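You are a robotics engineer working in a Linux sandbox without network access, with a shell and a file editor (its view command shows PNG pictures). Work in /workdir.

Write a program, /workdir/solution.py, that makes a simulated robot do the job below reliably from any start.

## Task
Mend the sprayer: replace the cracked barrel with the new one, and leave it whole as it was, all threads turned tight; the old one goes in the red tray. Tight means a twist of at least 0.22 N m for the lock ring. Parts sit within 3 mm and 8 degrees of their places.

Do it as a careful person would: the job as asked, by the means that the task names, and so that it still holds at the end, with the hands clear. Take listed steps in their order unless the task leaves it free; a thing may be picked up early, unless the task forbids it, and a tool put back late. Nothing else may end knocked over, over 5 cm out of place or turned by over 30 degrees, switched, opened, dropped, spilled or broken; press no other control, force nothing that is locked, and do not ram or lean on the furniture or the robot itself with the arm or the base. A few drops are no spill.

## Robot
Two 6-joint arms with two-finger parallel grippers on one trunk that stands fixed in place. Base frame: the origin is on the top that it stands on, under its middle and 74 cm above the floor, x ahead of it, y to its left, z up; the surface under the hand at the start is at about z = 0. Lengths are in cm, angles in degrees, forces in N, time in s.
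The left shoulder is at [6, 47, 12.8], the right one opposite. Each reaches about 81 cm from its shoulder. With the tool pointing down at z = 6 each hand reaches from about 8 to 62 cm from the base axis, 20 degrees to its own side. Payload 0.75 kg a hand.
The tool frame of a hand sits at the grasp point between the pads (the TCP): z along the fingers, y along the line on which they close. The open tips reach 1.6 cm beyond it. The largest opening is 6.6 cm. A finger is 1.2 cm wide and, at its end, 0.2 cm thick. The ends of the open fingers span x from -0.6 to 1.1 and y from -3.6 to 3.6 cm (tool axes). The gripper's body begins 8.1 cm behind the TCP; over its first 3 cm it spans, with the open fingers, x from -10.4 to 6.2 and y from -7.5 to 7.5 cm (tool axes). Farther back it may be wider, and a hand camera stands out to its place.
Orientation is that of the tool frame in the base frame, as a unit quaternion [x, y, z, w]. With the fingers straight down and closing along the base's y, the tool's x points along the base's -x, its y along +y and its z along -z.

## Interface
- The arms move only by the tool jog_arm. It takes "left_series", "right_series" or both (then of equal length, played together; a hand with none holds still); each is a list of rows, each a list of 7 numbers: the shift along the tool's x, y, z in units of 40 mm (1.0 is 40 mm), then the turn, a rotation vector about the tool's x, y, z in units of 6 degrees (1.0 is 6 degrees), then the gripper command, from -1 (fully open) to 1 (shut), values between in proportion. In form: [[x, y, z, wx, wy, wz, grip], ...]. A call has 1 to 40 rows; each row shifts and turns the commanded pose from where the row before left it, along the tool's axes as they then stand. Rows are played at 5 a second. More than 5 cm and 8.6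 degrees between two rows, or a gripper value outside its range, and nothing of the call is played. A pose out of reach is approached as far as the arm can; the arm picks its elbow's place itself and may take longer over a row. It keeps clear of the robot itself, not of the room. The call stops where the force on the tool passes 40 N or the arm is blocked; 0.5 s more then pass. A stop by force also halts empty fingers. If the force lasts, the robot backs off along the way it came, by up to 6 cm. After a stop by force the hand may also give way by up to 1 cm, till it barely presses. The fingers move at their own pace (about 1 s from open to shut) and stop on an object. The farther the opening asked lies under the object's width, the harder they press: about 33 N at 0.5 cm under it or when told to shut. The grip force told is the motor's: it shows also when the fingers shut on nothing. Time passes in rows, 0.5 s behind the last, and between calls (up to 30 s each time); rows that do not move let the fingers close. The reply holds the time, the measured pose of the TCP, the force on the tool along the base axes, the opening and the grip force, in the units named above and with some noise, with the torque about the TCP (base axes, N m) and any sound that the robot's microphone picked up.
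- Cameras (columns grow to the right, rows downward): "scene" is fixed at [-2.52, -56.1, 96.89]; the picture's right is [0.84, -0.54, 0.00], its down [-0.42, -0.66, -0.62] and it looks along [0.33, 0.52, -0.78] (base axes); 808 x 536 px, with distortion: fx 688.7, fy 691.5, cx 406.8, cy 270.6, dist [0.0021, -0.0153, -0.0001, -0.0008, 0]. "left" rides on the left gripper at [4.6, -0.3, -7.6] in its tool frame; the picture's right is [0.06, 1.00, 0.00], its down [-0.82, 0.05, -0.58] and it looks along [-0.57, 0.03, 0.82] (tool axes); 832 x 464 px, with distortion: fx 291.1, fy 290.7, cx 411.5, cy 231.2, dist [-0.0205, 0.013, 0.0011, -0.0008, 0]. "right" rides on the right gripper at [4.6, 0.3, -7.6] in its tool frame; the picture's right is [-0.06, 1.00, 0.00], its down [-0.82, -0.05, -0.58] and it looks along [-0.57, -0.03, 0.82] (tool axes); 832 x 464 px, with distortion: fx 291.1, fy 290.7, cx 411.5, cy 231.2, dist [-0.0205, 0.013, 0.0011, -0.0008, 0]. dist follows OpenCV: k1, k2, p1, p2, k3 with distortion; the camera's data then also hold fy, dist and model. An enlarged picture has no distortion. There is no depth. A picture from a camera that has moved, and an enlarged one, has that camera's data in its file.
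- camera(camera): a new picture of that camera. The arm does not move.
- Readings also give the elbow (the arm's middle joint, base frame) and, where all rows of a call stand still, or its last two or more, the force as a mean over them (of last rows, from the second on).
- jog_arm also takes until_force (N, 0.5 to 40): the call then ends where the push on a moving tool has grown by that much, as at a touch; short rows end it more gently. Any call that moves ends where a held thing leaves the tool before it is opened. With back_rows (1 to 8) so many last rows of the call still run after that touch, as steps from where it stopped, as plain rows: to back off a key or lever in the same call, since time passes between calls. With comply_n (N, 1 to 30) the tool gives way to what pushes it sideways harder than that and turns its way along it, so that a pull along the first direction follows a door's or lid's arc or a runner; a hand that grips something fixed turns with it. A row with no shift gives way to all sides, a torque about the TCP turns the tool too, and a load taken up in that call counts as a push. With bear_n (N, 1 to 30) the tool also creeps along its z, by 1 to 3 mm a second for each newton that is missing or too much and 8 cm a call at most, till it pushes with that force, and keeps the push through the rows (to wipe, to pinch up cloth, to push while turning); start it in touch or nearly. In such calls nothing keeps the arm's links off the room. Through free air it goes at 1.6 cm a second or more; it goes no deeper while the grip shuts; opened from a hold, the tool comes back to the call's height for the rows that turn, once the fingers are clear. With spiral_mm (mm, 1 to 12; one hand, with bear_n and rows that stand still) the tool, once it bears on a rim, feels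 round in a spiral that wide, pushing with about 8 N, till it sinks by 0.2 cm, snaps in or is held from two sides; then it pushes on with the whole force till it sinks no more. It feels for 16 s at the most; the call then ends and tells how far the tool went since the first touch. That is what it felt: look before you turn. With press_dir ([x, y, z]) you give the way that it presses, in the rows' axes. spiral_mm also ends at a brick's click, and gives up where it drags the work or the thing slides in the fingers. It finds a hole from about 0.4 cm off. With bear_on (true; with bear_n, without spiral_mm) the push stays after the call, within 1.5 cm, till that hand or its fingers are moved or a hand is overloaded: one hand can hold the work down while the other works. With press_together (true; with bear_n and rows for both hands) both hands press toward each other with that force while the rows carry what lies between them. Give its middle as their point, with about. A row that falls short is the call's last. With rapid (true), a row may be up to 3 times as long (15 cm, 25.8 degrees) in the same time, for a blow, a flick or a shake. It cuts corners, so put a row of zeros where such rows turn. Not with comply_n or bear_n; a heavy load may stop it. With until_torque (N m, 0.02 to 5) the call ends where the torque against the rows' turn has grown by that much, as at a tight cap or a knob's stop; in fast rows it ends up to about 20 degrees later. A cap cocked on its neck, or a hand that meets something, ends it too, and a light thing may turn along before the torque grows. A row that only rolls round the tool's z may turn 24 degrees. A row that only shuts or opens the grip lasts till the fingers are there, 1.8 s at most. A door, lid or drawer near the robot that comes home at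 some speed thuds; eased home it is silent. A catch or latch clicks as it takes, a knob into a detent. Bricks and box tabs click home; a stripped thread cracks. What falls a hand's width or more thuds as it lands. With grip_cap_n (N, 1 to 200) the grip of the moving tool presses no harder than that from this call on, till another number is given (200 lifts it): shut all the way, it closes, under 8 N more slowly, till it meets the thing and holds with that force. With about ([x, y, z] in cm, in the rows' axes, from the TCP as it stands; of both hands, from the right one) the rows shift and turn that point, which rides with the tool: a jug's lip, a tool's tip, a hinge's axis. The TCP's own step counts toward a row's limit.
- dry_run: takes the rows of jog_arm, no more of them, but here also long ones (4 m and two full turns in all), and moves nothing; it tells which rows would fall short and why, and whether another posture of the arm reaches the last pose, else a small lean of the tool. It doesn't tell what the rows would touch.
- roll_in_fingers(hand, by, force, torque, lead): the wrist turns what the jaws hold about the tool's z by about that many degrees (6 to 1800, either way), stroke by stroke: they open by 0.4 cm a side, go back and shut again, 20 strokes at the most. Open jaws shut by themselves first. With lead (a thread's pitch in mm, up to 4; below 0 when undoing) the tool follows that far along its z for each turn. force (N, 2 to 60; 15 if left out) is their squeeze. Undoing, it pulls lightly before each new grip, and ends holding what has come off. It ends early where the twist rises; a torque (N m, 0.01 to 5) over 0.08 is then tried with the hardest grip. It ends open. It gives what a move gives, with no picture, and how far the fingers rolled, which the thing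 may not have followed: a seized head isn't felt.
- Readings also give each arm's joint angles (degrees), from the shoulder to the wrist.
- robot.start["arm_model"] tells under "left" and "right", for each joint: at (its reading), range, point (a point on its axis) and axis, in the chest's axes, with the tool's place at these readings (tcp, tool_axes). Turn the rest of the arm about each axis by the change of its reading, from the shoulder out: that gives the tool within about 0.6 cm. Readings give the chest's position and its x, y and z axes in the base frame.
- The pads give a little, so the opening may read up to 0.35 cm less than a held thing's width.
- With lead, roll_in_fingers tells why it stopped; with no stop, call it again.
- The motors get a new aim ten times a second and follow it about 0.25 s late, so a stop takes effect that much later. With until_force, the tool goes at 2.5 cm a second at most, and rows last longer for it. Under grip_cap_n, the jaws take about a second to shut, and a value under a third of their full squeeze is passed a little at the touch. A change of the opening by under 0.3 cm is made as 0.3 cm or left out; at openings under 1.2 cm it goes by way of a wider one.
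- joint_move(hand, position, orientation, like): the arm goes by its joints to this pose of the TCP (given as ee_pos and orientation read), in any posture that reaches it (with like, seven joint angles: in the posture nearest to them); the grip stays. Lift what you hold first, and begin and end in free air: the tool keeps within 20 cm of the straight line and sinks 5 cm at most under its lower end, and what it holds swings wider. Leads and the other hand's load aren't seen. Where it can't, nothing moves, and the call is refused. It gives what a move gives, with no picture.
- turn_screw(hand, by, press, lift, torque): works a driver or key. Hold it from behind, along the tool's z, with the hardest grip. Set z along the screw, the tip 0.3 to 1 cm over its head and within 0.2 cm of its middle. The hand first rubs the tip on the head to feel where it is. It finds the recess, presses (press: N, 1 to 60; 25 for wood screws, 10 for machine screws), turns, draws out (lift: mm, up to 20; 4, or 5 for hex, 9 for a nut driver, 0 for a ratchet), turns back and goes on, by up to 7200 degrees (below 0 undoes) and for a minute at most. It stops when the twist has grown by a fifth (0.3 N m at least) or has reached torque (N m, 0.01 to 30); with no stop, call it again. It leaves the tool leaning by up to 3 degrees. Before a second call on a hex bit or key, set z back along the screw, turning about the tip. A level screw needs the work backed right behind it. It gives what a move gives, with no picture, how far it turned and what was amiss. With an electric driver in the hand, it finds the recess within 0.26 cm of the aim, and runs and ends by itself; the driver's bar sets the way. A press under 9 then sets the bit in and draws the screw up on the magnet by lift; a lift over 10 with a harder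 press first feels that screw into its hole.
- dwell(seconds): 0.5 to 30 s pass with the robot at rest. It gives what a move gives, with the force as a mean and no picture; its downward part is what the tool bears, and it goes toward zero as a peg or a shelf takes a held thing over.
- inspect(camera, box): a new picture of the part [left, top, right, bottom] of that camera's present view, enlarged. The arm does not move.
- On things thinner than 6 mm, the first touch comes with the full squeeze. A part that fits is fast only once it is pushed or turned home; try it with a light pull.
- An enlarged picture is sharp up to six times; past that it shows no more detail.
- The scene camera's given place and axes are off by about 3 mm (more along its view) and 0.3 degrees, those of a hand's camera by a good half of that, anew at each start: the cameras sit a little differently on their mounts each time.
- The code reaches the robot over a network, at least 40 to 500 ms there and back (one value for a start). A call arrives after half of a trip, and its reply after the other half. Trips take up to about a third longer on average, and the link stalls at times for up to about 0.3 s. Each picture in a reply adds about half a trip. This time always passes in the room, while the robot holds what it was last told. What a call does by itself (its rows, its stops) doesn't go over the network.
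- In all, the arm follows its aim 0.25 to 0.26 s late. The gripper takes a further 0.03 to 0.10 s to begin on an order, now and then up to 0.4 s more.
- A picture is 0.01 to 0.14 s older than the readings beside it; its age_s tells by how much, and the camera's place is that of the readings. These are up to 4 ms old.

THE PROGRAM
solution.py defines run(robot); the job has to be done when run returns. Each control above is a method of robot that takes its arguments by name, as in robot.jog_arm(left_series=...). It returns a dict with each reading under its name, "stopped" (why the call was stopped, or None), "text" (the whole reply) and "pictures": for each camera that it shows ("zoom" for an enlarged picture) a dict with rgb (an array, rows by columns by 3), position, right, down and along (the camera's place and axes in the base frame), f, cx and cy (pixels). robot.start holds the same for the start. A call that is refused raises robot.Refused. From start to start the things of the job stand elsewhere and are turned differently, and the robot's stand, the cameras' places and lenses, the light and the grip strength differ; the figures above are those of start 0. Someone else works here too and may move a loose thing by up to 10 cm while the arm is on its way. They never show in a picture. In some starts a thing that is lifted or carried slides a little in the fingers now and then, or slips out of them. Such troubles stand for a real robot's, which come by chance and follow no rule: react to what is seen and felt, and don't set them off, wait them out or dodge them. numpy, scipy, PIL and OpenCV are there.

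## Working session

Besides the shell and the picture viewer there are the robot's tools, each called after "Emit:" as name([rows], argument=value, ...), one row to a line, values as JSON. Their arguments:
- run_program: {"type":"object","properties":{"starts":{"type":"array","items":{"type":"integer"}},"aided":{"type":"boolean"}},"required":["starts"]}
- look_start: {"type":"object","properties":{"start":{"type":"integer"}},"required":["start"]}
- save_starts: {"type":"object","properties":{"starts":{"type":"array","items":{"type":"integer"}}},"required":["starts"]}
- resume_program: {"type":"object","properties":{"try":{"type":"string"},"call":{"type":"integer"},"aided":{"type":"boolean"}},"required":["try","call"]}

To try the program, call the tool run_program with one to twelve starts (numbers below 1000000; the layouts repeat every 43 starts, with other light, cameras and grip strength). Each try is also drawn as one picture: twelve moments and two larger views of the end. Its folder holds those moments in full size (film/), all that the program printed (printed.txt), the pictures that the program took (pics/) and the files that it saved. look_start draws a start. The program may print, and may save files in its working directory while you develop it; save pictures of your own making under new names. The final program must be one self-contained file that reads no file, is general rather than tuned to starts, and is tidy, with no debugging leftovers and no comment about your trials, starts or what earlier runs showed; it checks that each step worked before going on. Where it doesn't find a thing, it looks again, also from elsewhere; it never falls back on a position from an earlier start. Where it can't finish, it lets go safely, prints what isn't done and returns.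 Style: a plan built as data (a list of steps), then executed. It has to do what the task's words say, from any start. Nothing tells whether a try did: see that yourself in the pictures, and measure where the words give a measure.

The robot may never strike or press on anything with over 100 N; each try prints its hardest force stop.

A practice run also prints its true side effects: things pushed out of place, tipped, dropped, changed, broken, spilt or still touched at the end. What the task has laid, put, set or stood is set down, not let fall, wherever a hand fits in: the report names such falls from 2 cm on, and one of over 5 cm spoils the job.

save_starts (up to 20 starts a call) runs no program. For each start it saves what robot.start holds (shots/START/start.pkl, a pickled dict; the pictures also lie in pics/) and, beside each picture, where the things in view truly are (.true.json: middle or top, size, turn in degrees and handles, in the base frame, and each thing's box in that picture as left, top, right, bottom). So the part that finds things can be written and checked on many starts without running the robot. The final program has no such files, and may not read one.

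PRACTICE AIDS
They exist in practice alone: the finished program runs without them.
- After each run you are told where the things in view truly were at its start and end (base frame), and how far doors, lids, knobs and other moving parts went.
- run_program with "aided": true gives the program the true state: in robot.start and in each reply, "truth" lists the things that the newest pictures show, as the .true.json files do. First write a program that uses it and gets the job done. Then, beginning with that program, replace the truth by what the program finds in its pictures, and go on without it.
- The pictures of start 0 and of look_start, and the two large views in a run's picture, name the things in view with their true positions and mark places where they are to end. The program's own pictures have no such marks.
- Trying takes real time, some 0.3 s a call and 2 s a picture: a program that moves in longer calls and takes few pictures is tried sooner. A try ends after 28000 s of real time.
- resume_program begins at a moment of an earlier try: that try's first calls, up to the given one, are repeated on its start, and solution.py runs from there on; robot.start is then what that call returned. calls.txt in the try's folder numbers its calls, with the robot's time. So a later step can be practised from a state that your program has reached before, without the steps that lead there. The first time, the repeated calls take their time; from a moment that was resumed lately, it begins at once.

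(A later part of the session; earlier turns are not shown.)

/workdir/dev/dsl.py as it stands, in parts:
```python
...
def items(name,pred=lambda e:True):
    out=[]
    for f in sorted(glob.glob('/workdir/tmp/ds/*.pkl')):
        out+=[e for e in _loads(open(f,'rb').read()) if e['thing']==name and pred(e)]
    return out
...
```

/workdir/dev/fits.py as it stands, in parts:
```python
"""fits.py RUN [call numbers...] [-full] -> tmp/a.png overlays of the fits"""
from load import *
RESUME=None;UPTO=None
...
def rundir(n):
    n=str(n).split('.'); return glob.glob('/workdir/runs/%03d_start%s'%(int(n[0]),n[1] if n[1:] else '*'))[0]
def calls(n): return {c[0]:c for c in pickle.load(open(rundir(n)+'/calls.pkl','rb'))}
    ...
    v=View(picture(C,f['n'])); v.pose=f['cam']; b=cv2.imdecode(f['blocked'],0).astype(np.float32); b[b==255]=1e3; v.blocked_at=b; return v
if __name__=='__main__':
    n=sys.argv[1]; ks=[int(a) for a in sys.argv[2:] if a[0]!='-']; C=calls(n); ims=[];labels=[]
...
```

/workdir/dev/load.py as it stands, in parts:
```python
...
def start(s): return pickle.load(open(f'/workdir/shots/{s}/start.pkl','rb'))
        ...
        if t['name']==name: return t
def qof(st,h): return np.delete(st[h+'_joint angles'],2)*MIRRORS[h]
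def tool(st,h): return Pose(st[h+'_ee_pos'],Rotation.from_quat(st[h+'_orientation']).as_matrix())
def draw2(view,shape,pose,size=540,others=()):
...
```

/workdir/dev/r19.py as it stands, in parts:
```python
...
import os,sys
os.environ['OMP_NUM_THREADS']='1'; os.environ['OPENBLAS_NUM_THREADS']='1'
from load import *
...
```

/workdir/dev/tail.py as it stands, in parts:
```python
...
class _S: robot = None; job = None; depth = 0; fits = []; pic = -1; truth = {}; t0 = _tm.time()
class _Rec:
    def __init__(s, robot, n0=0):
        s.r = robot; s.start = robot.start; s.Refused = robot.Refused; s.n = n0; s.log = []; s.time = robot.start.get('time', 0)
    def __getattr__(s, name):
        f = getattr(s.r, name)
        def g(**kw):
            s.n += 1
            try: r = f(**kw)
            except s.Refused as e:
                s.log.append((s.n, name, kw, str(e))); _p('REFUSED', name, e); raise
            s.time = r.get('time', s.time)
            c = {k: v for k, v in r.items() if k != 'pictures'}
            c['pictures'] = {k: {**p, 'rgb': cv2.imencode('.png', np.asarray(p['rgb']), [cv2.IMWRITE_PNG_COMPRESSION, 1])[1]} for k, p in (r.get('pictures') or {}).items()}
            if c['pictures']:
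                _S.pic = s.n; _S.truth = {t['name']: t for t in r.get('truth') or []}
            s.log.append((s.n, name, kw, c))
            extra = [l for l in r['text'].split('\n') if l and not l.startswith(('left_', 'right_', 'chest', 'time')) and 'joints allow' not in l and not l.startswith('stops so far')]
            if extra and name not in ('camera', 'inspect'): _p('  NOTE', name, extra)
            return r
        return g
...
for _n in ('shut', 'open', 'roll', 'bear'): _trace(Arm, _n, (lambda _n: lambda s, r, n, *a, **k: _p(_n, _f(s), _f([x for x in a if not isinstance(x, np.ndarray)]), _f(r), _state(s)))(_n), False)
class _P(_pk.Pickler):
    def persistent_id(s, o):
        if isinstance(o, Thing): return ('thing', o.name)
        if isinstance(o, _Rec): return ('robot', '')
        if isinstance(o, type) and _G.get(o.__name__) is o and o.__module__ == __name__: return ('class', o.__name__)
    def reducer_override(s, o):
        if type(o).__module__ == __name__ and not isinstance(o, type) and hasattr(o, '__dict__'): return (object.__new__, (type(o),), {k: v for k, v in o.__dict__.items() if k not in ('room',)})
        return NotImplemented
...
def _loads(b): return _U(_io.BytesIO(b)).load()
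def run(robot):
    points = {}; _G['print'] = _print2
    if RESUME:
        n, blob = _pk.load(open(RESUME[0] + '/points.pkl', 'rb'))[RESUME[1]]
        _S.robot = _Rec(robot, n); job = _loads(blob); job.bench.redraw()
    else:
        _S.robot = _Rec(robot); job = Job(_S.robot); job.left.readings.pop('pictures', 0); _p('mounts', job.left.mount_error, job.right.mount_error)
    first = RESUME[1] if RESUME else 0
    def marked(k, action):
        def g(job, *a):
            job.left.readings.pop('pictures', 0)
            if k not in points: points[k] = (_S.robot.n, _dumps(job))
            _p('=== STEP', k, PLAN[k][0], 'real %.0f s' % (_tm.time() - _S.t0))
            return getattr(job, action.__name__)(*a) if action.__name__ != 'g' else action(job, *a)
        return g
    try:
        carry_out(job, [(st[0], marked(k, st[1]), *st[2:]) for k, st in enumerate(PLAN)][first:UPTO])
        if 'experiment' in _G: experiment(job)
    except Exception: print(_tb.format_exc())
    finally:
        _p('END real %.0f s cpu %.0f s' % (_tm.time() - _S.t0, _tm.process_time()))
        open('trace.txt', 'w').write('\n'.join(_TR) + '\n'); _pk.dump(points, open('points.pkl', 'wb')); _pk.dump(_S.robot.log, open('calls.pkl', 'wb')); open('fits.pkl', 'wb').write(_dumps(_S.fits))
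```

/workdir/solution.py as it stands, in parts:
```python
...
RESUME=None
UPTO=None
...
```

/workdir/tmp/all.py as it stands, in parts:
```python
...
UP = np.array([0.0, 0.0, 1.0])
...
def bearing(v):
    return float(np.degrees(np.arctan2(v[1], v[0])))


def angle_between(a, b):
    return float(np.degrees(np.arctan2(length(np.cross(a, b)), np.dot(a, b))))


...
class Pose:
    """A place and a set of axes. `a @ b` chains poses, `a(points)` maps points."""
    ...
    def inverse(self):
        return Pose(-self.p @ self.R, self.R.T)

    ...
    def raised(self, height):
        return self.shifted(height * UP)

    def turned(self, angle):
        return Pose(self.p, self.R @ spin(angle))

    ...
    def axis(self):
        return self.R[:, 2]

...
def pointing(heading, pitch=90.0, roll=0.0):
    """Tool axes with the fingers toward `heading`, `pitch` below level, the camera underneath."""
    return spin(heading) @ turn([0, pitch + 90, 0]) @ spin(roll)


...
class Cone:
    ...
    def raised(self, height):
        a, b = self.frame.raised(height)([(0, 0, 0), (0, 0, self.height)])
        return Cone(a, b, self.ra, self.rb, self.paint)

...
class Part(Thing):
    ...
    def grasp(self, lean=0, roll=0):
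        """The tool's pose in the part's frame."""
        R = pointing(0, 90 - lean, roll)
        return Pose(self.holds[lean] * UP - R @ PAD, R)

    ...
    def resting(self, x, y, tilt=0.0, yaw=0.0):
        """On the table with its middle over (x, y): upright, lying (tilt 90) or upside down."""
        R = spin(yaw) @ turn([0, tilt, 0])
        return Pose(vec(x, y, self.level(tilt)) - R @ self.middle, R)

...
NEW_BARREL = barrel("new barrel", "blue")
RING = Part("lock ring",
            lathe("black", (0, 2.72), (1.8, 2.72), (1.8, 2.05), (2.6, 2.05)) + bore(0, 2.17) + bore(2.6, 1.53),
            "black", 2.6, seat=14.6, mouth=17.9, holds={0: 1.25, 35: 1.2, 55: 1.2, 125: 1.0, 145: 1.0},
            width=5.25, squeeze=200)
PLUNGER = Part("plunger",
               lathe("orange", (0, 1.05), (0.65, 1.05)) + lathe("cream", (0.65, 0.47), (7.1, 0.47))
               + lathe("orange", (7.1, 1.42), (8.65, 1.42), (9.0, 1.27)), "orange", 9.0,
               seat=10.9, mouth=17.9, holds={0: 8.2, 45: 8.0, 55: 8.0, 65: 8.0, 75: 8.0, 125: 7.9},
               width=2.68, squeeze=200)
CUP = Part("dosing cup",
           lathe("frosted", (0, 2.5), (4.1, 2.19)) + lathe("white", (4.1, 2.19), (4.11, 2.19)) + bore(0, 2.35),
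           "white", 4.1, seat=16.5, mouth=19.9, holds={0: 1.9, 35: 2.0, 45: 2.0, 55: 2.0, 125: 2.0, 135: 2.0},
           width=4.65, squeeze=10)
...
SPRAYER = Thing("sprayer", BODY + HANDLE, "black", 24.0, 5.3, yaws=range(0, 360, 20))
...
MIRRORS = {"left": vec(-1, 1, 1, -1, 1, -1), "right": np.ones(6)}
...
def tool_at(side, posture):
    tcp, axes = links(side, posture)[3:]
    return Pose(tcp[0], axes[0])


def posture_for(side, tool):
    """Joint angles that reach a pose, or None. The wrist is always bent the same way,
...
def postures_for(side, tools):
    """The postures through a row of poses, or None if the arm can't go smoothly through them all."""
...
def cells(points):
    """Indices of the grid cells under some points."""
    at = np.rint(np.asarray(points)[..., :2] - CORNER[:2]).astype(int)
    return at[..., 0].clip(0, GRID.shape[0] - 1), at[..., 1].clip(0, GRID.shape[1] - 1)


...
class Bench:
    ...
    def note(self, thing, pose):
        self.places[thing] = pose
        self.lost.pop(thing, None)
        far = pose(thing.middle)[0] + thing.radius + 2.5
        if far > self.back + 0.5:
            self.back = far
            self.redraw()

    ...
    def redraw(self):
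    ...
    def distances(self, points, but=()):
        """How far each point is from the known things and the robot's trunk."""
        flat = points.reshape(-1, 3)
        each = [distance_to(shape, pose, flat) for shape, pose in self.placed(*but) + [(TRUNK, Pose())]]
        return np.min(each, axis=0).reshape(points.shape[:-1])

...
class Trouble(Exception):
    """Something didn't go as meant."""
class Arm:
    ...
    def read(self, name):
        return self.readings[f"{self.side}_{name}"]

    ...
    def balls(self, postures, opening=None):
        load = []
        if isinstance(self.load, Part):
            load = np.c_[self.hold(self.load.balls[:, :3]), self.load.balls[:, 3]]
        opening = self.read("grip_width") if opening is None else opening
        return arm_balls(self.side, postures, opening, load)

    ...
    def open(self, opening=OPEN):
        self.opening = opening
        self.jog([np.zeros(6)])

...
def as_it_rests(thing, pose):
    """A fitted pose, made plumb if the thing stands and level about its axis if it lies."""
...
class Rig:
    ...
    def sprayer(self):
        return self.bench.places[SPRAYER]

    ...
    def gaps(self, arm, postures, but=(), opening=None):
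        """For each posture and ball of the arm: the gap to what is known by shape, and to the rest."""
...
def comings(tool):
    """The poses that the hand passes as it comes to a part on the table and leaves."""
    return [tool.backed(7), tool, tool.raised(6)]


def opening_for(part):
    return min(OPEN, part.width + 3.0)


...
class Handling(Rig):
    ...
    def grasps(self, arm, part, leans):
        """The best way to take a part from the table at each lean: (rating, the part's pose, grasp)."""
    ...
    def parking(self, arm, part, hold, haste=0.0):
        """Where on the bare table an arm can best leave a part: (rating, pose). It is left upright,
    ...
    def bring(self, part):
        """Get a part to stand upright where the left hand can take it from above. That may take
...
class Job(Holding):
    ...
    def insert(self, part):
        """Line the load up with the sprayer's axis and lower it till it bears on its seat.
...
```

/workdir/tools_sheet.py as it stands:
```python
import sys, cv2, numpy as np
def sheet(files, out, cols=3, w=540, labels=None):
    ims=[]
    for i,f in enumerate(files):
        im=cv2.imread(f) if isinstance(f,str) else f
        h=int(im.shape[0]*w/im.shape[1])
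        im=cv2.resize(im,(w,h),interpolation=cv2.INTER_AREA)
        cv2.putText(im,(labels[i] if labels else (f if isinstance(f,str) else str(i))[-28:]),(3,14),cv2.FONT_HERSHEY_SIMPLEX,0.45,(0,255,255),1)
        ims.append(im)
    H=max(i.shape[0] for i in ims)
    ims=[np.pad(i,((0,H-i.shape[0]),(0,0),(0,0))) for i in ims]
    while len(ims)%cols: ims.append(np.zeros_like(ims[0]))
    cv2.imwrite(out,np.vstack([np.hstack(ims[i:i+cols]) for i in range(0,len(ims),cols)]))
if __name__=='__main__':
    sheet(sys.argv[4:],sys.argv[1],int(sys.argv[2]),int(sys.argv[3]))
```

View /workdir/tmp/a.png

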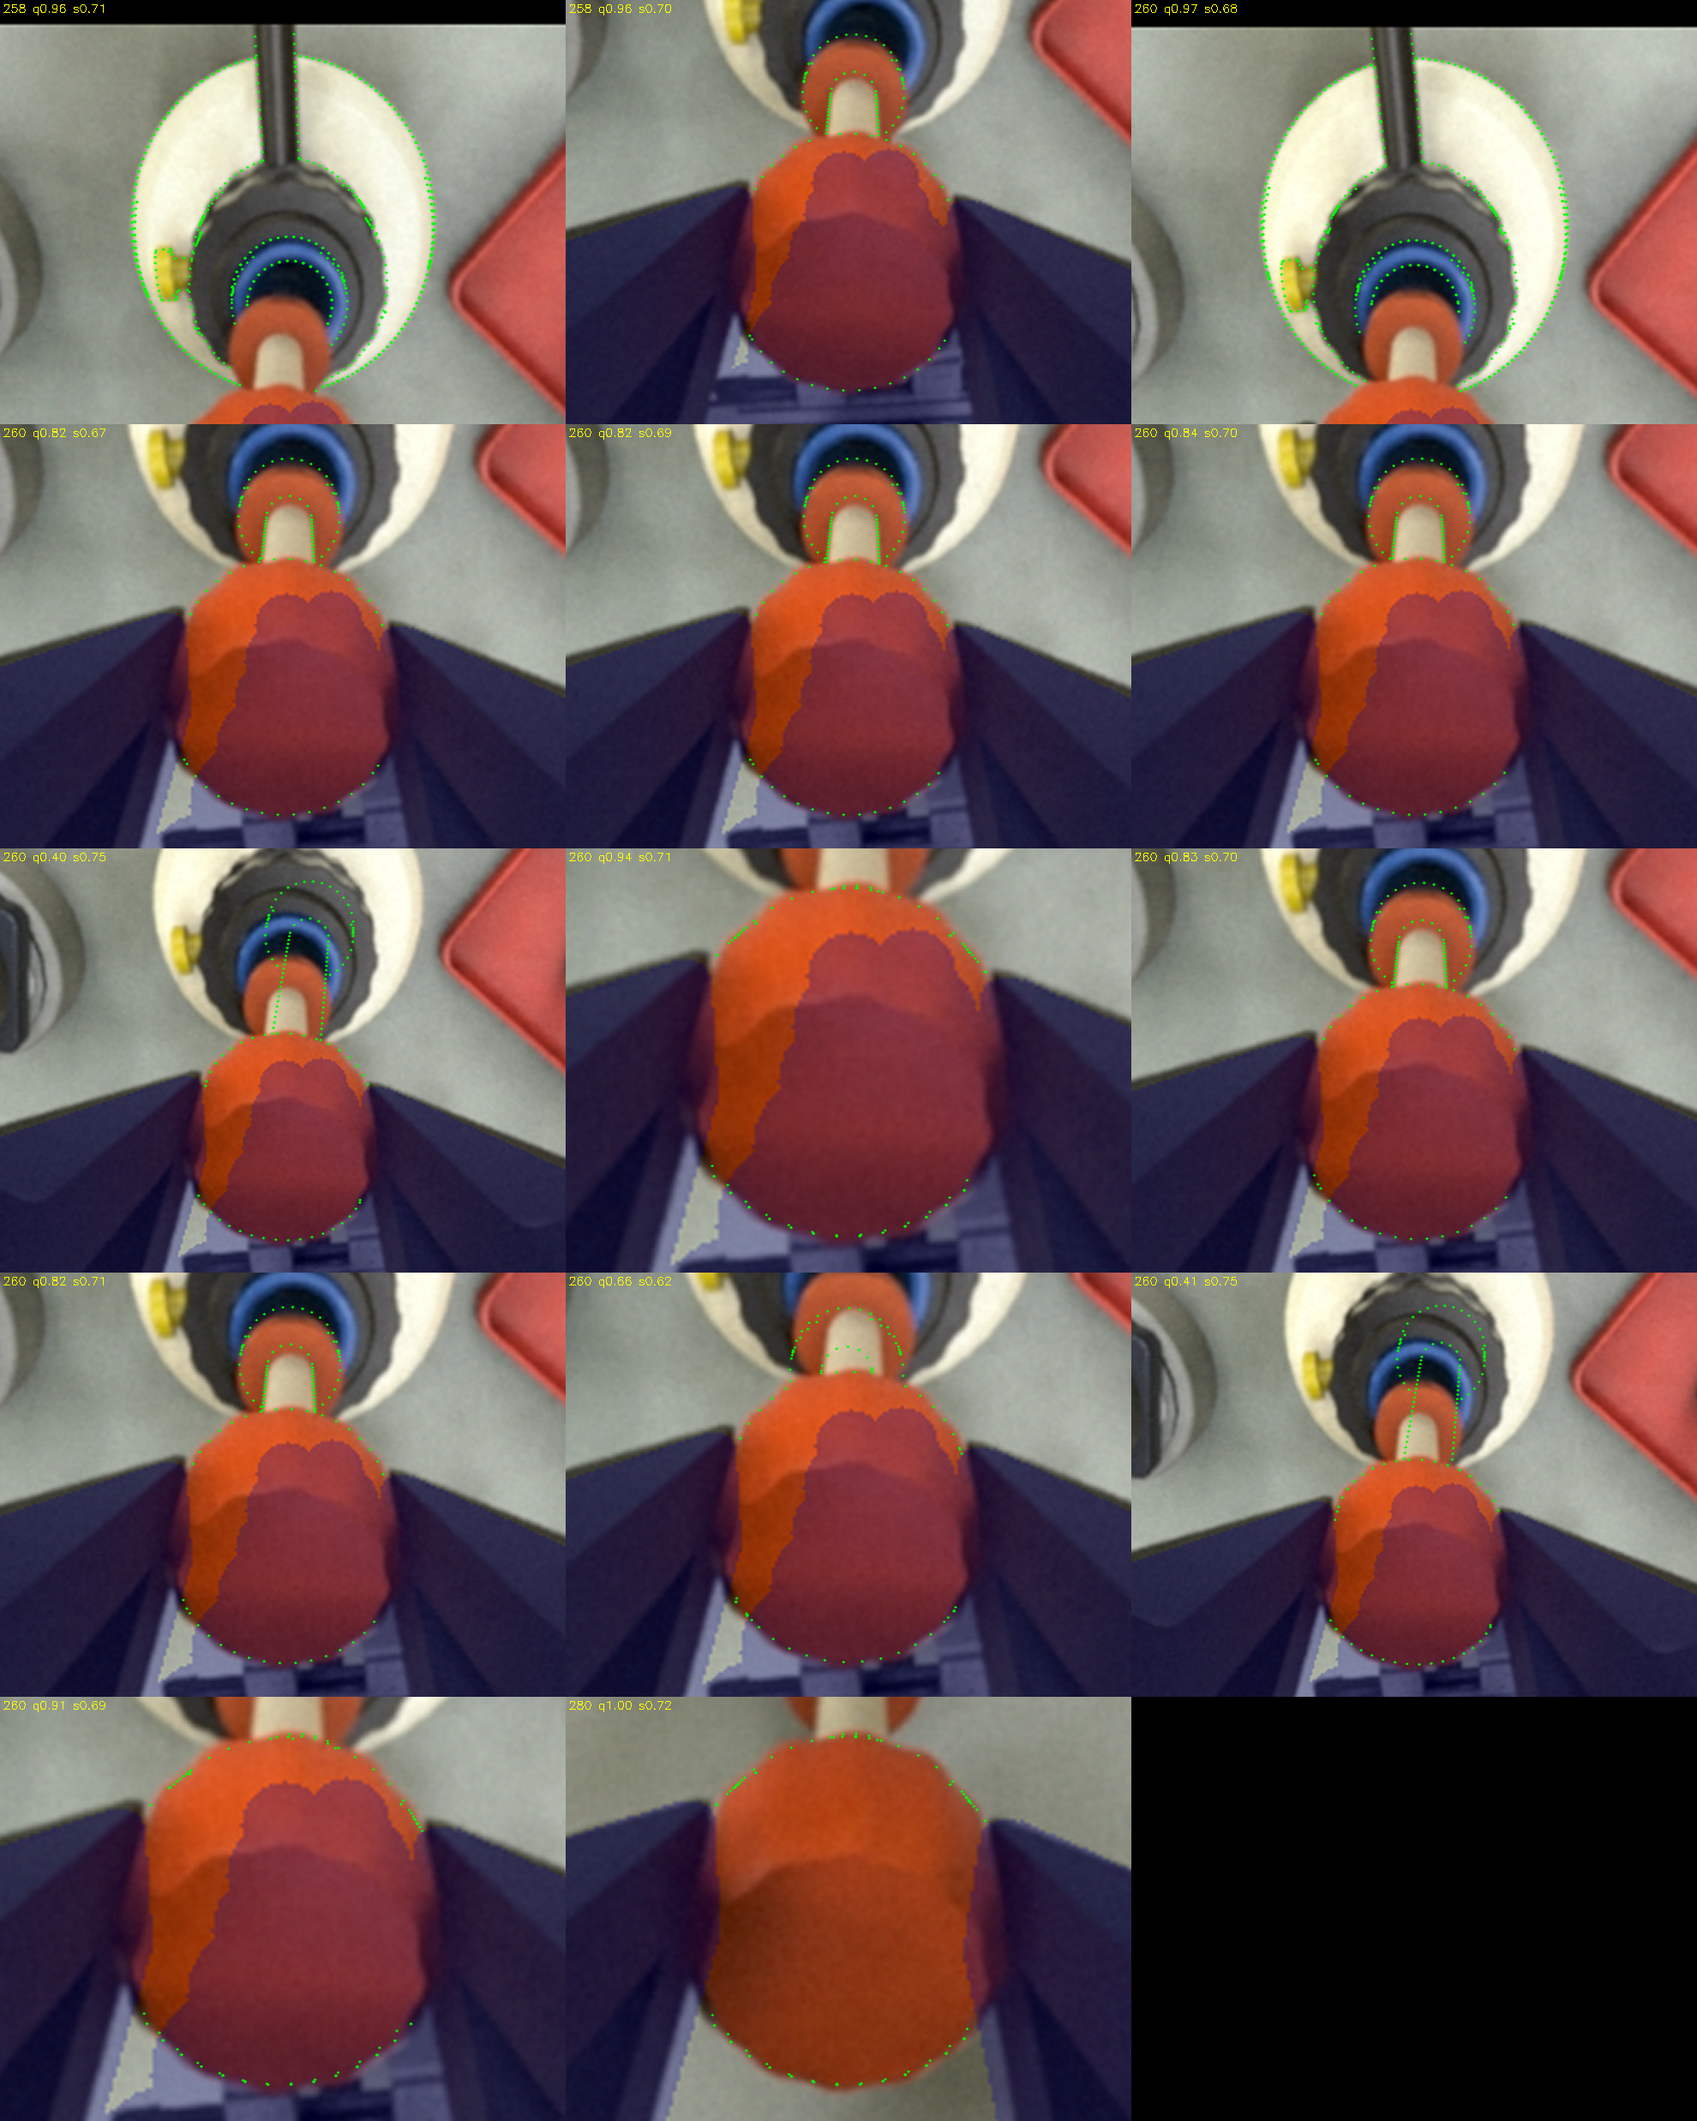

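```bash
cd /workdir/dev; cat > r21.py <<'E'
import pickle,glob,re,numpy as np
for d in sorted(glob.glob('/workdir/runs/02[34]_*')):
    tr=open(d+'/trace.txt').read()
    m=re.search(r'(\d+) +[\d.]+ +lift_out cracked barrel',tr)
    if not m: continue
    n=int(m.group(1)); C=pickle.load(open(d+'/calls.pkl','rb'))
    rows=[]
    for c in C:
        if c[0]<=n and isinstance(c[3],dict) and c[3].get('pictures'):
            T={t['name']:t for t in c[3].get('truth') or []}
            if 'cracked barrel' in T and 'hand sprayer' in T: rows.append((c[0],T['cracked barrel'],T['hand sprayer']))
    seg=tr[m.end():]; seg=seg[:re.search('put_in_tray|TROUBLE',seg).start()]
    b=re.findall(r'bear L \[([^\]]*)\] (-?[\d.]+) \[([^\]]*)\].*F\[([^\]]*)\] tw(\S+)',seg)
    sh=re.findall(r'shut L \[200\] None \[([^\]]*)\] w(\S+) F\[([^\]]*)\]',tr[:m.start()])[-1]
    p0=np.array(sh[0].split(),float)
    print(d[-11:],'rel yaw',[round(r[1]['yaw']-r[2]['yaw']) for r in rows[-2:]],'w',sh[1],' '.join('%s%s(%.1f,%.1f)'%(x[1],'r'+x[0].split()[2][0] if len(x[0].split())>2 else '',*(np.array(x[2].split(),float)-p0)[:2]) for x in b[:6]))
C=pickle.load(open('/workdir/runs/024_start58/calls.pkl','rb'))
for c in C:
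    if 125<c[0]<170 and isinstance(c[3],dict) and c[3].get('pictures'): print(c[0],[t for t in c[3]['truth'] if t['name'] in('cracked barrel','hand sprayer')])
E
python3 r21.py
```

```text
023_start12 rel yaw [-1, -1] w 2.83 4.37(0.3,0.0) 5.11(1.0,0.1)
023_start14 rel yaw [0, 0] w 2.84 4.49(-0.2,0.0) 4.95(-0.4,0.4)
023_start15 rel yaw [1, 1] w 2.85 4.56(-0.1,0.2) 4.75(-0.1,0.6)
023_start16 rel yaw [0, 0] w 2.84 4.07(0.1,-0.1) 3.92(0.1,-0.2) 1.44(0.1,-0.2)
023_start17 rel yaw [0, 0] w 2.84 4.55(-0.3,-0.2) 0.23(-0.4,-0.2) 0.67r-(-0.1,-0.0) 3.34(-0.1,-0.0)
023_start18 rel yaw [1, 1] w 2.77 4.46(0.1,-0.3) 3.94(0.2,-0.5) 1.38(0.2,-0.6)
023_start19 rel yaw [0, 0] w 2.77 4.44(-0.1,-0.0) 4.50(-0.2,0.1)
/023_start4 rel yaw [0, 0] w 2.81 4.43(-0.2,-0.0) 4.90(-0.5,0.1)
023_start49 rel yaw [0, 0] w 2.83 4.48(-0.2,-0.0) 4.47(-0.6,0.2)
023_start50 rel yaw [0, 0] w 2.75 4.26(0.1,0.0) 3.96(0.2,0.2) 1.19(0.3,0.1)
023_start51 rel yaw [1, 1] w 2.81 3.90(0.0,0.0) 4.28(-0.2,0.2) 1.40(-0.3,0.1)
023_start53 rel yaw [0, 0] w 2.83 4.14(-0.2,-0.1) 3.98(-0.5,-0.2) 1.44(-0.6,-0.2)
024_start16 rel yaw [0, 0] w 2.85 4.22(0.1,-0.1) 0.31(-0.1,-0.2) 1.23r4(0.1,-0.2) 2.90(0.1,-0.3)
024_start44 rel yaw [0, 0] w 2.86 4.30(0.2,-0.1) 3.05(0.3,-0.0) 1.95(0.4,0.0)
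024_start45 rel yaw [0, 0] w 2.81 4.42(0.0,0.0) 4.35(0.1,0.1)
024_start46 rel yaw [0, 0] w 2.75 4.27(0.0,-0.0) 3.86(-0.1,0.1) 1.36(-0.1,0.0)
024_start47 rel yaw [0, 0] w 2.81 4.23(-0.1,-0.1) 3.95(-0.3,0.0) 1.34(-0.4,0.0)
024_start48 rel yaw [0, 0] w 2.83 4.01(-0.0,-0.0) 1.83(0.0,-0.0) 3.27(0.2,0.1)
024_start50 rel yaw [0, 0] w 2.75 4.06(0.1,0.0) 3.89(0.2,0.0) 1.43(0.2,0.0)
024_start51 rel yaw [0, 0] w 2.81 4.14(0.0,-0.0) 0.59(-0.1,-0.0) 0.94r4(-0.0,-0.0) 3.56(-0.3,0.1)
024_start53 rel yaw [0, 0] w 2.80 4.30(-0.1,-0.0) 3.99(-0.4,-0.1) 1.33(-0.5,-0.1)
024_start55 rel yaw [0, 0] w 2.79 5.99(0.1,0.3) 3.68(0.7,0.4)
024_start58 rel yaw [0, 0] w 2.84 4.02(0.1,0.1) 0.64(0.2,0.3) 0.15r4(0.3,0.3) 0.37r4(0.2,0.3) 0.55r4(0.3,0.3) 0.18(0.3,0.4)
024_start60 rel yaw [1, 1] w 2.83 4.27(0.0,-0.2) 3.60(0.1,-0.4) 1.71(0.1,-0.5)
131 [{'name': 'hand sprayer', 'centre': [13.1, 7.1, 7.9], 'size': [19.7, 10.6, 15.8], 'yaw': -16.0, 'tilt': 0, 'foot_top_z': [0.0, 15.8]}]
133 [{'name': 'hand sprayer', 'centre': [13.1, 7.1, 7.9], 'size': [19.7, 10.6, 15.8], 'yaw': -16.0, 'tilt': 0, 'foot_top_z': [0.0, 15.8]}, {'name': 'cracked barrel', 'centre': [13.0, 7.2, 12.6], 'size': [3.9, 3.9, 10.6], 'yaw': -16.0, 'tilt': 0, 'foot_top_z': [7.3, 17.9]}]
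135 [{'name': 'hand sprayer', 'centre': [13.1, 7.1, 7.9], 'size': [19.7, 10.6, 15.8], 'yaw': -16.0, 'tilt': 0, 'foot_top_z': [0.0, 15.8]}, {'name': 'cracked barrel', 'centre': [13.0, 7.2, 12.6], 'size': [3.9, 3.9, 10.6], 'yaw': -16.0, 'tilt': 0, 'foot_top_z': [7.3, 17.9]}]
162 [{'name': 'hand sprayer', 'centre': [14.7, 9.4, 7.9], 'size': [19.7, 10.6, 15.8], 'yaw': -36.0, 'tilt': 1, 'foot_top_z': [0.0, 15.9]}, {'name': 'cracked barrel', 'centre': [14.3, 9.5, 17.9], 'size': [3.9, 3.9, 10.6], 'yaw': -47.0, 'tilt': 3, 'foot_top_z': [12.4, 23.4]}]
164 [{'name': 'hand sprayer', 'centre': [14.7, 9.3, 7.9], 'size': [19.7, 10.6, 15.8], 'yaw': -36.0, 'tilt': 0, 'foot_top_z': [0.0, 15.8]}, {'name': 'cracked barrel', 'centre': [14.4, 9.4, 17.9], 'size': [3.9, 3.9, 10.6], 'yaw': -47.0, 'tilt': 3, 'foot_top_z': [12.4, 23.3]}]
166 [{'name': 'hand sprayer', 'centre': [14.7, 9.3, 7.9], 'size': [19.7, 10.6, 15.8], 'yaw': -36.0, 'tilt': 0, 'foot_top_z': [0.0, 15.8]}, {'name': 'cracked barrel', 'centre': [14.4, 9.4, 17.9], 'size': [3.9, 3.9, 10.6], 'yaw': -47.0, 'tilt': 3, 'foot_top_z': [12.4, 23.3]}]
168 [{'name': 'hand sprayer', 'centre': [14.7, 9.3, 7.9], 'size': [19.7, 10.6, 15.8], 'yaw': -36.0, 'tilt': 0, 'foot_top_z': [0.0, 15.8]}, {'name': 'cracked barrel', 'centre': [14.4, 9.4, 17.9], 'size': [3.9, 3.9, 10.6], 'yaw': -47.0, 'tilt': 3, 'foot_top_z': [12.4, 23.3]}]
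```

```bash
cd /workdir/dev; cat > r22.py <<'E'
import pickle,glob,re,numpy as np
rows=[]
for d in sorted(glob.glob('/workdir/runs/02[134]_*')):
    tr=open(d+'/trace.txt').read()
    m=re.search(r'grip_in_sprayer cracked barrel',tr)
    if not m: continue
    s=tr[m.end():]
    hy=float(re.search(r'travel L <\[[^\]]*\] y(-?\d+)',s).group(1)); 
    sy=float(re.search(r'locate sprayer .* y(-?[\d.]+) t',s).group(1))
    w=re.search(r'shut L \[200\] None \[[^\]]*\] w(\S+)',s).group(1)
    seg=s[:re.search('put_in_tray|TROUBLE',s).start()]; out=re.findall(r'bear L \[([^\]]*)\] (-?[\d.]+)',seg)
    m=re.search(r'insert new barrel',tr); ins=[];wi=''
    if m:
        wi=re.findall(r'shut L \[200\] None \[[^\]]*\] w(\S+)',tr[:m.start()])[-1]
        seg=tr[m.end():]; seg=seg[:re.search('spot new|TROUBLE',seg).start()]; ins=re.findall(r'bear L \[([^\]]*)\] (-?[\d.]+)',seg)
    f=lambda b:' '.join(x[1]+('r'+x[0].split()[2][0] if len(x[0].split())>2 else '') for x in b[:8])
    rows.append(((hy-sy)%30,d[-11:],w,f(out),wi,f(ins)))
for r in sorted(rows): print('%4.1f %s w%s out: %-50s | w%s in: %s'%r)
E
python3 r22.py
```

```text
 0.0 023_start14 w2.84 out: 4.49 4.95                                          | w2.79 in: 1.95 0.02 0.02r4 0.08r4 0.08r4 1.42r4 4.55 0.74
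 1.0 024_start58 w2.84 out: 4.02 0.64 0.15r4 0.37r4 0.55r4 0.18 0.23r4 0.22r4  | w in: 
 3.0 023_start15 w2.85 out: 4.56 4.75                                          | w2.85 in: 4.68 4.17 0.00
 3.0 024_start44 w2.86 out: 4.30 3.05 1.95                                     | w2.79 in: 2.04 -0.01 0.04r4 0.03r4 0.05r4 0.86r4 4.50 1.31
 4.0 023_start12 w2.83 out: 4.37 5.11                                          | w2.77 in: 1.88 0.05 0.02r- 1.24r- 5.28 -0.00
 5.0 021_start11 w2.84 out:                                                    | w2.84 in: 4.33 4.20 0.50
 5.0 021_start15 w2.85 out:                                                    | w2.85 in: 4.92 4.18 -0.01
 5.0 023_start49 w2.83 out: 4.48 4.47                                          | w2.80 in: 4.60 3.98 0.64 -0.00
 7.0 024_start55 w2.79 out: 5.99 3.68                                          | w2.82 in: 4.87 4.19 0.01
 9.0 021_start13 w2.81 out:                                                    | w2.86 in: 4.43 3.93 0.33
 9.0 024_start45 w2.81 out: 4.42 4.35                                          | w2.78 in: 1.88 0.01 0.02r4 0.07r4 0.03r4 0.04r4 1.61r4 4.46
10.0 /021_start2 w2.81 out:                                                    | w2.77 in: 1.71 0.00 4.44 4.29 0.40
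11.0 023_start19 w2.77 out: 4.44 4.50                                          | w2.81 in: 4.18 4.11 0.91 -0.00
15.0 024_start46 w2.75 out: 4.27 3.86 1.36                                     | w2.79 in: 4.13 4.12 0.55
16.0 /021_start3 w2.76 out:                                                    | w2.80 in: 2.08 0.03 1.04 1.81 0.02
16.0 024_start50 w2.75 out: 4.06 3.89 1.43                                     | w2.82 in: 4.89 3.93 0.50
17.0 023_start50 w2.75 out: 4.26 3.96 1.19                                     | w2.79 in: 4.16 4.06 0.86 0.00
17.0 024_start53 w2.80 out: 4.30 3.99 1.33                                     | w2.83 in: 4.38 4.20 0.62
19.0 021_start12 w2.77 out:                                                    | w2.83 in: 1.06 1.92 0.04
19.0 023_start18 w2.77 out: 4.46 3.94 1.38                                     | w2.79 in: 4.19 2.34 1.03 1.40 -0.00
21.0 /023_start4 w2.81 out: 4.43 4.90                                          | w2.78 in: 4.24 1.65 -0.00 0.93r4 1.89 0.01
21.0 023_start51 w2.81 out: 3.90 4.28 1.40                                     | w2.83 in: 2.11 0.01 0.84r- 4.25 1.60 0.02
21.0 024_start47 w2.81 out: 4.23 3.95 1.34                                     | w2.79 in: 4.78 4.12 0.31
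22.0 /021_start4 w2.81 out:                                                    | w2.78 in: 2.03 0.01 1.24 1.93 0.01
22.0 023_start53 w2.83 out: 4.14 3.98 1.44                                     | w2.83 in: 4.09 4.00 0.76 -0.00
22.0 024_start51 w2.81 out: 4.14 0.59 0.94r4 3.56                              | w2.78 in: 1.90 0.03 0.01r4 1.44r4 4.01 1.04 -0.00
23.0 /021_start1 w2.84 out:                                                    | w2.81 in: 1.26 1.93 0.04 4.54 4.17 0.46
23.0 /021_start9 w2.81 out:                                                    | w2.77 in: 1.85 0.02
24.0 023_start16 w2.84 out: 4.07 3.92 1.44                                     | w2.79 in: 2.08 0.01 0.01r4 1.12r4 4.33 1.33 0.01
26.0 024_start16 w2.85 out: 4.22 0.31 1.23r4 2.90                              | w2.79 in: 1.72 0.01 0.02r- 0.01r- 0.02r- 0.04r- 0.35r- 1.52r-
26.0 024_start48 w2.83 out: 4.01 1.83 3.27                                     | w2.78 in: 1.10 0.04r4 0.71r4 0.01 1.06r4 4.26 1.50 -0.00
27.0 /021_start5 w2.84 out:                                                    | w2.84 in: 4.26 4.02 0.80 0.01
27.0 023_start17 w2.84 out: 4.55 0.23 0.67r- 3.34                              | w2.78 in: 1.83 0.03 0.01r- 0.07r- 0.09r- 1.24r- 4.60 0.61
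28.0 024_start60 w2.83 out: 4.27 3.60 1.71                                     | w2.77 in: 1.37 0.05 0.05r- 0.05r- 0.64r- 0.02 1.17r- 4.76
29.0 /021_start0 w2.83 out:                                                    | w2.83 in: 2.02 -0.00 4.32 4.04 0.64
```

```bash
cd /workdir/dev; cat > r23.py <<'E'
exec(open("fits.py").read().split("if __name__")[0].replace("from load import *",open("load.py").read()))
class R_: 
    n=0;time=0
_S.robot=R_()
for run,c,yaw in (('24.47',(23.95,19.92),-58),('24.46',(5.79,11.24),87.8)):
    job=_loads(pickle.load(open(rundir(run)+'/points.pkl','rb'))[11][1]); job.bench.redraw()
    job.bench.places[PLUNGER]=PLUNGER.resting(*c,90,yaw)
    print(run,{t.name:p.p for t,p in job.bench.places.items()})
    for arm in job.arms:
        G=job.grasps(arm,PLUNGER,PLUNGER.holds); print(arm.side,len(G))
        for r,pl,g in G: print('  r%.2f'%r,'lean %.0f'%(180-angle_between(g.axis,UP)),(pl@g).p,(pl@g).axis,job.parking(arm,PLUNGER,g.inverse())[0])
        for lean in PLUNGER.holds:
          for roll in(0,180):
            g=PLUNGER.grasp(lean,roll)
            for a in (0,180):
                pl=job.bench.places[PLUNGER].turned(a); T=pl@g
                if T.axis[2]<-.2:
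                    q=postures_for(arm.side,comings(T))
                    if q is None: print('    ',lean,roll,a,'no posture',T.p,T.axis); continue
                    k,rest=job.gaps(arm,q,[PLUNGER],opening_for(PLUNGER)); print('    ',lean,roll,a,'known %.1f@%d rest %.1f@%d'%(k.min(),k.min(0).argmin(),rest[:,10:].min(),10+rest[:,10:].min(0).argmin()),T.p,T.axis,q[1].round())
E
python3 r23.py
```

```text
24.47 {'sprayer': array([14.2 ,  6.1 , -0.15]), 'red tray': array([31.86,  6.49, -0.93]), 'dosing cup': array([34.21, 28.79,  0.05]), 'plunger': array([21.57, 23.74,  1.38]), 'cracked barrel': array([32.09,  6.37, -0.52])}
left 0
     45 0 0 no posture [26.16 16.38  1.84] [-0.37  0.6  -0.71]
     45 180 0 no posture [26.05 16.56  2.05] [-0.37  0.6  -0.71]
     55 0 0 known -3.0@11 rest -0.1@11 [26.11 16.46  1.95] [-0.3   0.49 -0.82] [-57.  36.  85.   1.  94.   1.]
     55 180 0 no posture [25.98 16.67  2.12] [-0.3   0.49 -0.82]
     65 0 0 known -3.0@11 rest 2.1@11 [26.06 16.55  2.04] [-0.22  0.36 -0.91] [-57.  29.  94.   0.  82.   1.]
     65 180 0 no posture [25.91 16.78  2.17] [-0.22  0.36 -0.91]
     75 0 0 known -2.9@11 rest 4.1@11 [25.99 16.65  2.11] [-0.14  0.22 -0.97] [-57.  22. 102.   0.  71.   1.]
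     75 180 0 no posture [25.84 16.9   2.19] [-0.14  0.22 -0.97]
     125 0 0 no posture [25.57 17.32  2.12] [ 0.3  -0.49 -0.82]
     125 180 0 no posture [25.44 17.53  1.95] [ 0.3  -0.49 -0.82]
right 0
     45 0 0 known -3.0@11 rest -2.5@11 [26.16 16.38  1.84] [-0.37  0.6  -0.71] [ 62.  61.  42.  45.  60. 103.]
     45 180 0 known -1.7@13 rest 0.3@10 [26.05 16.56  2.05] [-0.37  0.6  -0.71] [ 62.  61.  41.  45.  61. -77.]
     55 0 0 no posture [26.11 16.46  1.95] [-0.3   0.49 -0.82]
     55 180 0 no posture [25.98 16.67  2.12] [-0.3   0.49 -0.82]
     65 0 0 no posture [26.06 16.55  2.04] [-0.22  0.36 -0.91]
     65 180 0 no posture [25.91 16.78  2.17] [-0.22  0.36 -0.91]
     75 0 0 no posture [25.99 16.65  2.11] [-0.14  0.22 -0.97]
     75 180 0 no posture [25.84 16.9   2.19] [-0.14  0.22 -0.97]
     125 0 0 no posture [25.57 17.32  2.12] [ 0.3  -0.49 -0.82]
     125 180 0 no posture [25.44 17.53  1.95] [ 0.3  -0.49 -0.82]
24.46 {'sprayer': array([21.81,  9.08, -0.12]), 'red tray': array([33.27, 18.27, -0.45]), 'dosing cup': array([34.27, 35.16, -0.05]), 'plunger': array([5.62, 6.74, 1.38]), 'cracked barrel': array([33.29, 18.21, -0.04])}
left 2
  r2.98 lean 75 [ 5.93 14.8   2.19] [-0.01 -0.26 -0.97] -inf
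  r1.16 lean 65 [ 5.93 14.94  2.17] [-0.02 -0.42 -0.91] -1.286015501181805
     45 0 0 no posture [ 5.95 15.41  1.84] [-0.03 -0.71 -0.71]
     45 180 0 no posture [ 5.94 15.2   2.05] [-0.03 -0.71 -0.71]
     55 0 0 no posture [ 5.95 15.32  1.95] [-0.02 -0.57 -0.82]
     55 180 0 no posture [ 5.94 15.07  2.12] [-0.02 -0.57 -0.82]
     65 0 0 no posture [ 5.94 15.21  2.04] [-0.02 -0.42 -0.91]
     65 180 0 known 5.7@17 rest 2.4@10 [ 5.93 14.94  2.17] [-0.02 -0.42 -0.91] [-89.  -3. 143.  -4.  16.   7.]
     75 0 0 no posture [ 5.94 15.09  2.11] [-0.01 -0.26 -0.97]
     75 180 0 known 5.5@4 rest 3.7@10 [ 5.93 14.8   2.19] [-0.01 -0.26 -0.97] [-90.  -0. 135.  -1.  30.   3.]
     125 0 0 no posture [ 5.91 14.3   2.12] [ 0.02  0.57 -0.82]
     125 180 0 known -2.0@11 rest -0.1@11 [ 5.9  14.06  1.95] [ 0.02  0.57 -0.82] [-91.  30.  96.   1.  89.   1.]
right 0
     45 0 0 no posture [ 5.95 15.41  1.84] [-0.03 -0.71 -0.71]
     45 180 0 no posture [ 5.94 15.2   2.05] [-0.03 -0.71 -0.71]
     55 0 0 no posture [ 5.95 15.32  1.95] [-0.02 -0.57 -0.82]
     55 180 0 no posture [ 5.94 15.07  2.12] [-0.02 -0.57 -0.82]
     65 0 0 no posture [ 5.94 15.21  2.04] [-0.02 -0.42 -0.91]
     65 180 0 no posture [ 5.93 14.94  2.17] [-0.02 -0.42 -0.91]
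     75 0 0 no posture [ 5.94 15.09  2.11] [-0.01 -0.26 -0.97]
     75 180 0 no posture [ 5.93 14.8   2.19] [-0.01 -0.26 -0.97]
     125 0 0 known -0.6@17 rest 1.9@10 [ 5.91 14.3   2.12] [ 0.02  0.57 -0.82] [91. 39. 79. -4. 27.  5.]
     125 180 0 no posture [ 5.9  14.06  1.95] [ 0.02  0.57 -0.82]
```

```bash
cd /workdir/dev; cat > r24.py <<'E'
"""planner-only Monte Carlo of bring() for fallen parts. r24.py seed n"""
import os,sys
os.environ['OMP_NUM_THREADS']='1'; os.environ['OPENBLAS_NUM_THREADS']='1'
exec(open("load.py").read()); RESUME=UPTO=None
_t=open('tail.py').read(); exec(_t[:_t.index('class _Rec')]); exec('class _Rec: pass'); exec(_t[_t.index('class _P('):_t.index('def run(')])
class PJ(Job):
    def pick_up(s,arm,part,place,grasp):
        s.story.append('%s%d'%(arm.side[0].upper(),round(180-angle_between(grasp.axis,UP)))); s.bench.places.pop(part); arm.load=part; arm.hold=grasp.inverse()
        s.set(arm,(place@grasp).raised(4))
    def set(s,arm,P):
        q=posture_for(arm.side,P); assert q is not None
        arm.readings[arm.side+'_joint angles']=np.insert((q-arm.errors)*MIRRORS[arm.side],2,0); T=tool_at(arm.side,q-arm.errors)
        arm.readings[arm.side+'_ee_pos']=T.p; arm.readings[arm.side+'_orientation']=Rotation.from_matrix(T.R).as_quat()
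    def park(s,arm,haste=0.):
        pl=s.parking(arm,arm.load,arm.hold,haste)[1]
        if pl is None: raise Trouble('no room')
        s.bench.places[arm.load]=as_it_rests(arm.load,pl); arm.load=None; s.story.append('(%.0f,%.0f t%.0f)'%(*pl.p[:2],pl.tilt)); s.home(arm)
    def home(s,arm): s.set(arm,Pose(arm.shoulder*(1,1,0)+(23,0,33),pointing(0)))
    def let_go_of_sprayer(s):
        if s.right.load is SPRAYER: s.right.load=None; s.home(s.right); s.story.append('letgo')
    def find(s,part,arms=None): s.bench.note(part,s.bench.lost[part])
    def nudge(s,*a): raise Trouble('nudge')
rng=np.random.default_rng(int(sys.argv[1])); runs=sorted(glob.glob('/workdir/runs/024_*')); bad=[]; N=int(sys.argv[2]); tot={}
for k in range(N):
    d=runs[rng.integers(len(runs))]; P=pickle.load(open(d+'/points.pkl','rb')); step,part=[(8,NEW_BARREL),(9,RING),(11,PLUNGER),(12,CUP)][k%4]
    if step not in P: continue
    job=_loads(P[step][1]); job.__class__=PJ; job.bench.redraw(); job.story=[]; b=job.bench; was=b.places.pop(part); job.home(job.left)
    while True:
        c=was.p+rng.random()*(job.sprayer.p-was.p)+np.r_[rng.normal(0,7,2),0]; tilt=rng.choice([90,90,90,180,0] if part in(CUP,RING) else [90])
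        pose=part.resting(*c[:2],tilt,rng.uniform(0,360)); ce=pose(part.balls[:,:3])
        if b.distances(ce).min()>part.radius*.8 and b.free_within[cells(ce)].min()>1 and ce[:,0].min()>-3: break
    b.places[part]=pose; t0=time.time(); o=None
    for attempt in range(3):
        try: job.bring(part); o='ok'; break
        except Trouble as e: o=str(e); job.story.append('!')
    tot.setdefault(part.name,[]).append(o=='ok')
    if o!='ok' or '-v' in sys.argv: print(d[-7:],part.name,c[:2].round(),'t%d y%.0f'%(tilt,bearing(pose.axis)),'gap %.1f'%(b.distances(ce,[part]).min()-part.radius),o,' '.join(job.story),'%.0fs'%(time.time()-t0),flush=True)
print({k:'%d/%d'%(sum(v),len(v)) for k,v in tot.items()})
E
(timeout 550 python3 r24.py 1 100 > ../tmp/m1.txt 2>&1 & timeout 550 python3 r24.py 2 100 > ../tmp/m2.txt 2>&1; wait); cat ../tmp/m1.txt ../tmp/m2.txt | cut -c1-200
```

```text
start55 new barrel [12. 17.] t90 y143 gap 1.5 the new barrel is out of the hands' reach ! ! ! 0s
start44 plunger [20. 20.] t90 y-112 gap 1.8 the plunger is out of the hands' reach ! ! ! 0s
start44 dosing cup [21. 22.] t90 y48 gap 3.3 the dosing cup is out of the hands' reach ! ! ! 0s
start50 plunger [19. 52.] t90 y140 gap 0.4 the plunger is out of the hands' reach ! ! ! 0s
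start50 lock ring [25. 43.] t90 y57 gap 5.5 the lock ring doesn't get within the left hand's reach L125 (26,64 t90) L125 (26,64 t90) L125 (26,64 t90) L125 (26,64 t90) L125 (26,64 t90) ! L125 (26,64 t9
start60 dosing cup [16. 39.] t90 y-142 gap 0.7 the dosing cup doesn't get within the left hand's reach L125 (28,37 t90) L125 (28,37 t90) L125 (28,37 t90) L125 (28,37 t90) L125 (28,37 t90) ! L125 (28,3
start48 dosing cup [34. 41.] t90 y-153 gap 1.1 the dosing cup is out of the hands' reach ! ! ! 0s
start44 dosing cup [21. 35.] t180 y144 gap 1.4 the dosing cup doesn't get within the left hand's reach L135 (32,53 t90) L125 (32,53 t90) L125 (32,53 t90) L125 (32,53 t90) L125 (32,53 t90) ! L125 (32,5
start47 lock ring [16. 28.] t90 y94 gap 9.0 the lock ring is out of the hands' reach ! ! ! 0s
start60 lock ring [32. 22.] t90 y-134 gap 4.3 the lock ring is out of the hands' reach ! ! ! 0s
start60 plunger [14. 10.] t90 y-61 gap 0.4 the plunger is out of the hands' reach ! ! ! 0s
start46 plunger [16. 26.] t90 y-49 gap 6.5 the plunger is out of the hands' reach ! ! ! 0s
start47 new barrel [20. 17.] t90 y-62 gap 2.6 the new barrel is out of the hands' reach ! ! ! 0s
start51 plunger [25. 19.] t90 y16 gap 0.6 the plunger is out of the hands' reach ! ! ! 0s
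start45 new barrel [25. 23.] t90 y110 gap 1.1 the new barrel is out of the hands' reach ! ! ! 0s
start44 dosing cup [17. 14.] t90 y103 gap 0.6 the dosing cup is out of the hands' reach ! ! ! 0s
{'new barrel': '21/24', 'lock ring': '20/23', 'plunger': '18/23', 'dosing cup': '9/14'}
start50 dosing cup [9. 7.] t90 y-111 gap 1.6 the dosing cup is out of the hands' reach ! ! ! 0s
start55 plunger [24.  4.] t90 y107 gap -0.3 the plunger is out of the hands' reach ! ! ! 0s
start46 new barrel [10. 11.] t90 y23 gap 1.6 the new barrel is out of the hands' reach ! ! ! 0s
start53 new barrel [19. 13.] t90 y141 gap 1.5 the new barrel is out of the hands' reach ! ! ! 0s
start47 lock ring [13. -7.] t90 y-10 gap 4.4 the lock ring is out of the hands' reach ! ! ! 0s
start60 lock ring [20. 50.] t90 y5 gap 2.1 the lock ring is out of the hands' reach ! ! ! 0s
start16 new barrel [11. 12.] t90 y171 gap 0.6 the new barrel is out of the hands' reach ! ! ! 0s
start48 lock ring [37. 24.] t90 y-10 gap -0.5 the lock ring is out of the hands' reach ! ! ! 0s
start45 plunger [29. 21.] t90 y-96 gap 0.5 the plunger is out of the hands' reach ! ! ! 0s
start50 dosing cup [ 6. 10.] t90 y-94 gap 3.9 the dosing cup is out of the hands' reach ! ! ! 0s
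start51 new barrel [16.  6.] t90 y-55 gap 1.9 the new barrel is out of the hands' reach ! ! ! 0s
start45 lock ring [ 2. 21.] t90 y80 gap 12.5 the lock ring is out of the hands' reach ! ! ! 0s
start48 plunger [31.  7.] t90 y39 gap -0.0 the plunger is out of the hands' reach ! ! ! 0s
start50 new barrel [25.  4.] t90 y-123 gap 1.4 the new barrel is out of the hands' reach ! ! ! 0s
start45 dosing cup [31. 30.] t90 y148 gap 4.3 the dosing cup is out of the hands' reach ! ! ! 0s
start50 new barrel [7. 9.] t90 y4 gap 0.2 the new barrel is out of the hands' reach ! ! ! 0s
start45 plunger [47. 22.] t90 y144 gap 2.1 the plunger is out of the hands' reach ! ! ! 0s
start60 dosing cup [23. 30.] t90 y-57 gap 0.9 the dosing cup is out of the hands' reach ! ! ! 0s
start60 dosing cup [18. 13.] t90 y-69 gap 1.2 the dosing cup is out of the hands' reach ! ! ! 0s
start60 new barrel [22.  3.] t90 y124 gap 1.5 the new barrel is out of the hands' reach ! ! ! 0s
start47 lock ring [22. 13.] t90 y14 gap 1.1 the lock ring is out of the hands' reach ! ! ! 0s
start60 new barrel [24.  4.] t90 y-37 gap -0.3 the new barrel is out of the hands' reach ! ! ! 0s
start55 new barrel [10. 25.] t90 y51 gap 0.4 the new barrel is out of the hands' reach ! ! ! 0s
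start51 dosing cup [28. 23.] t90 y142 gap 1.8 the dosing cup is out of the hands' reach ! ! ! 0s
start45 lock ring [ 0. 33.] t90 y-147 gap 2.7 the lock ring is out of the hands' reach ! ! ! 0s
{'lock ring': '17/23', 'plunger': '18/22', 'dosing cup': '12/18', 'new barrel': '13/22'}
```

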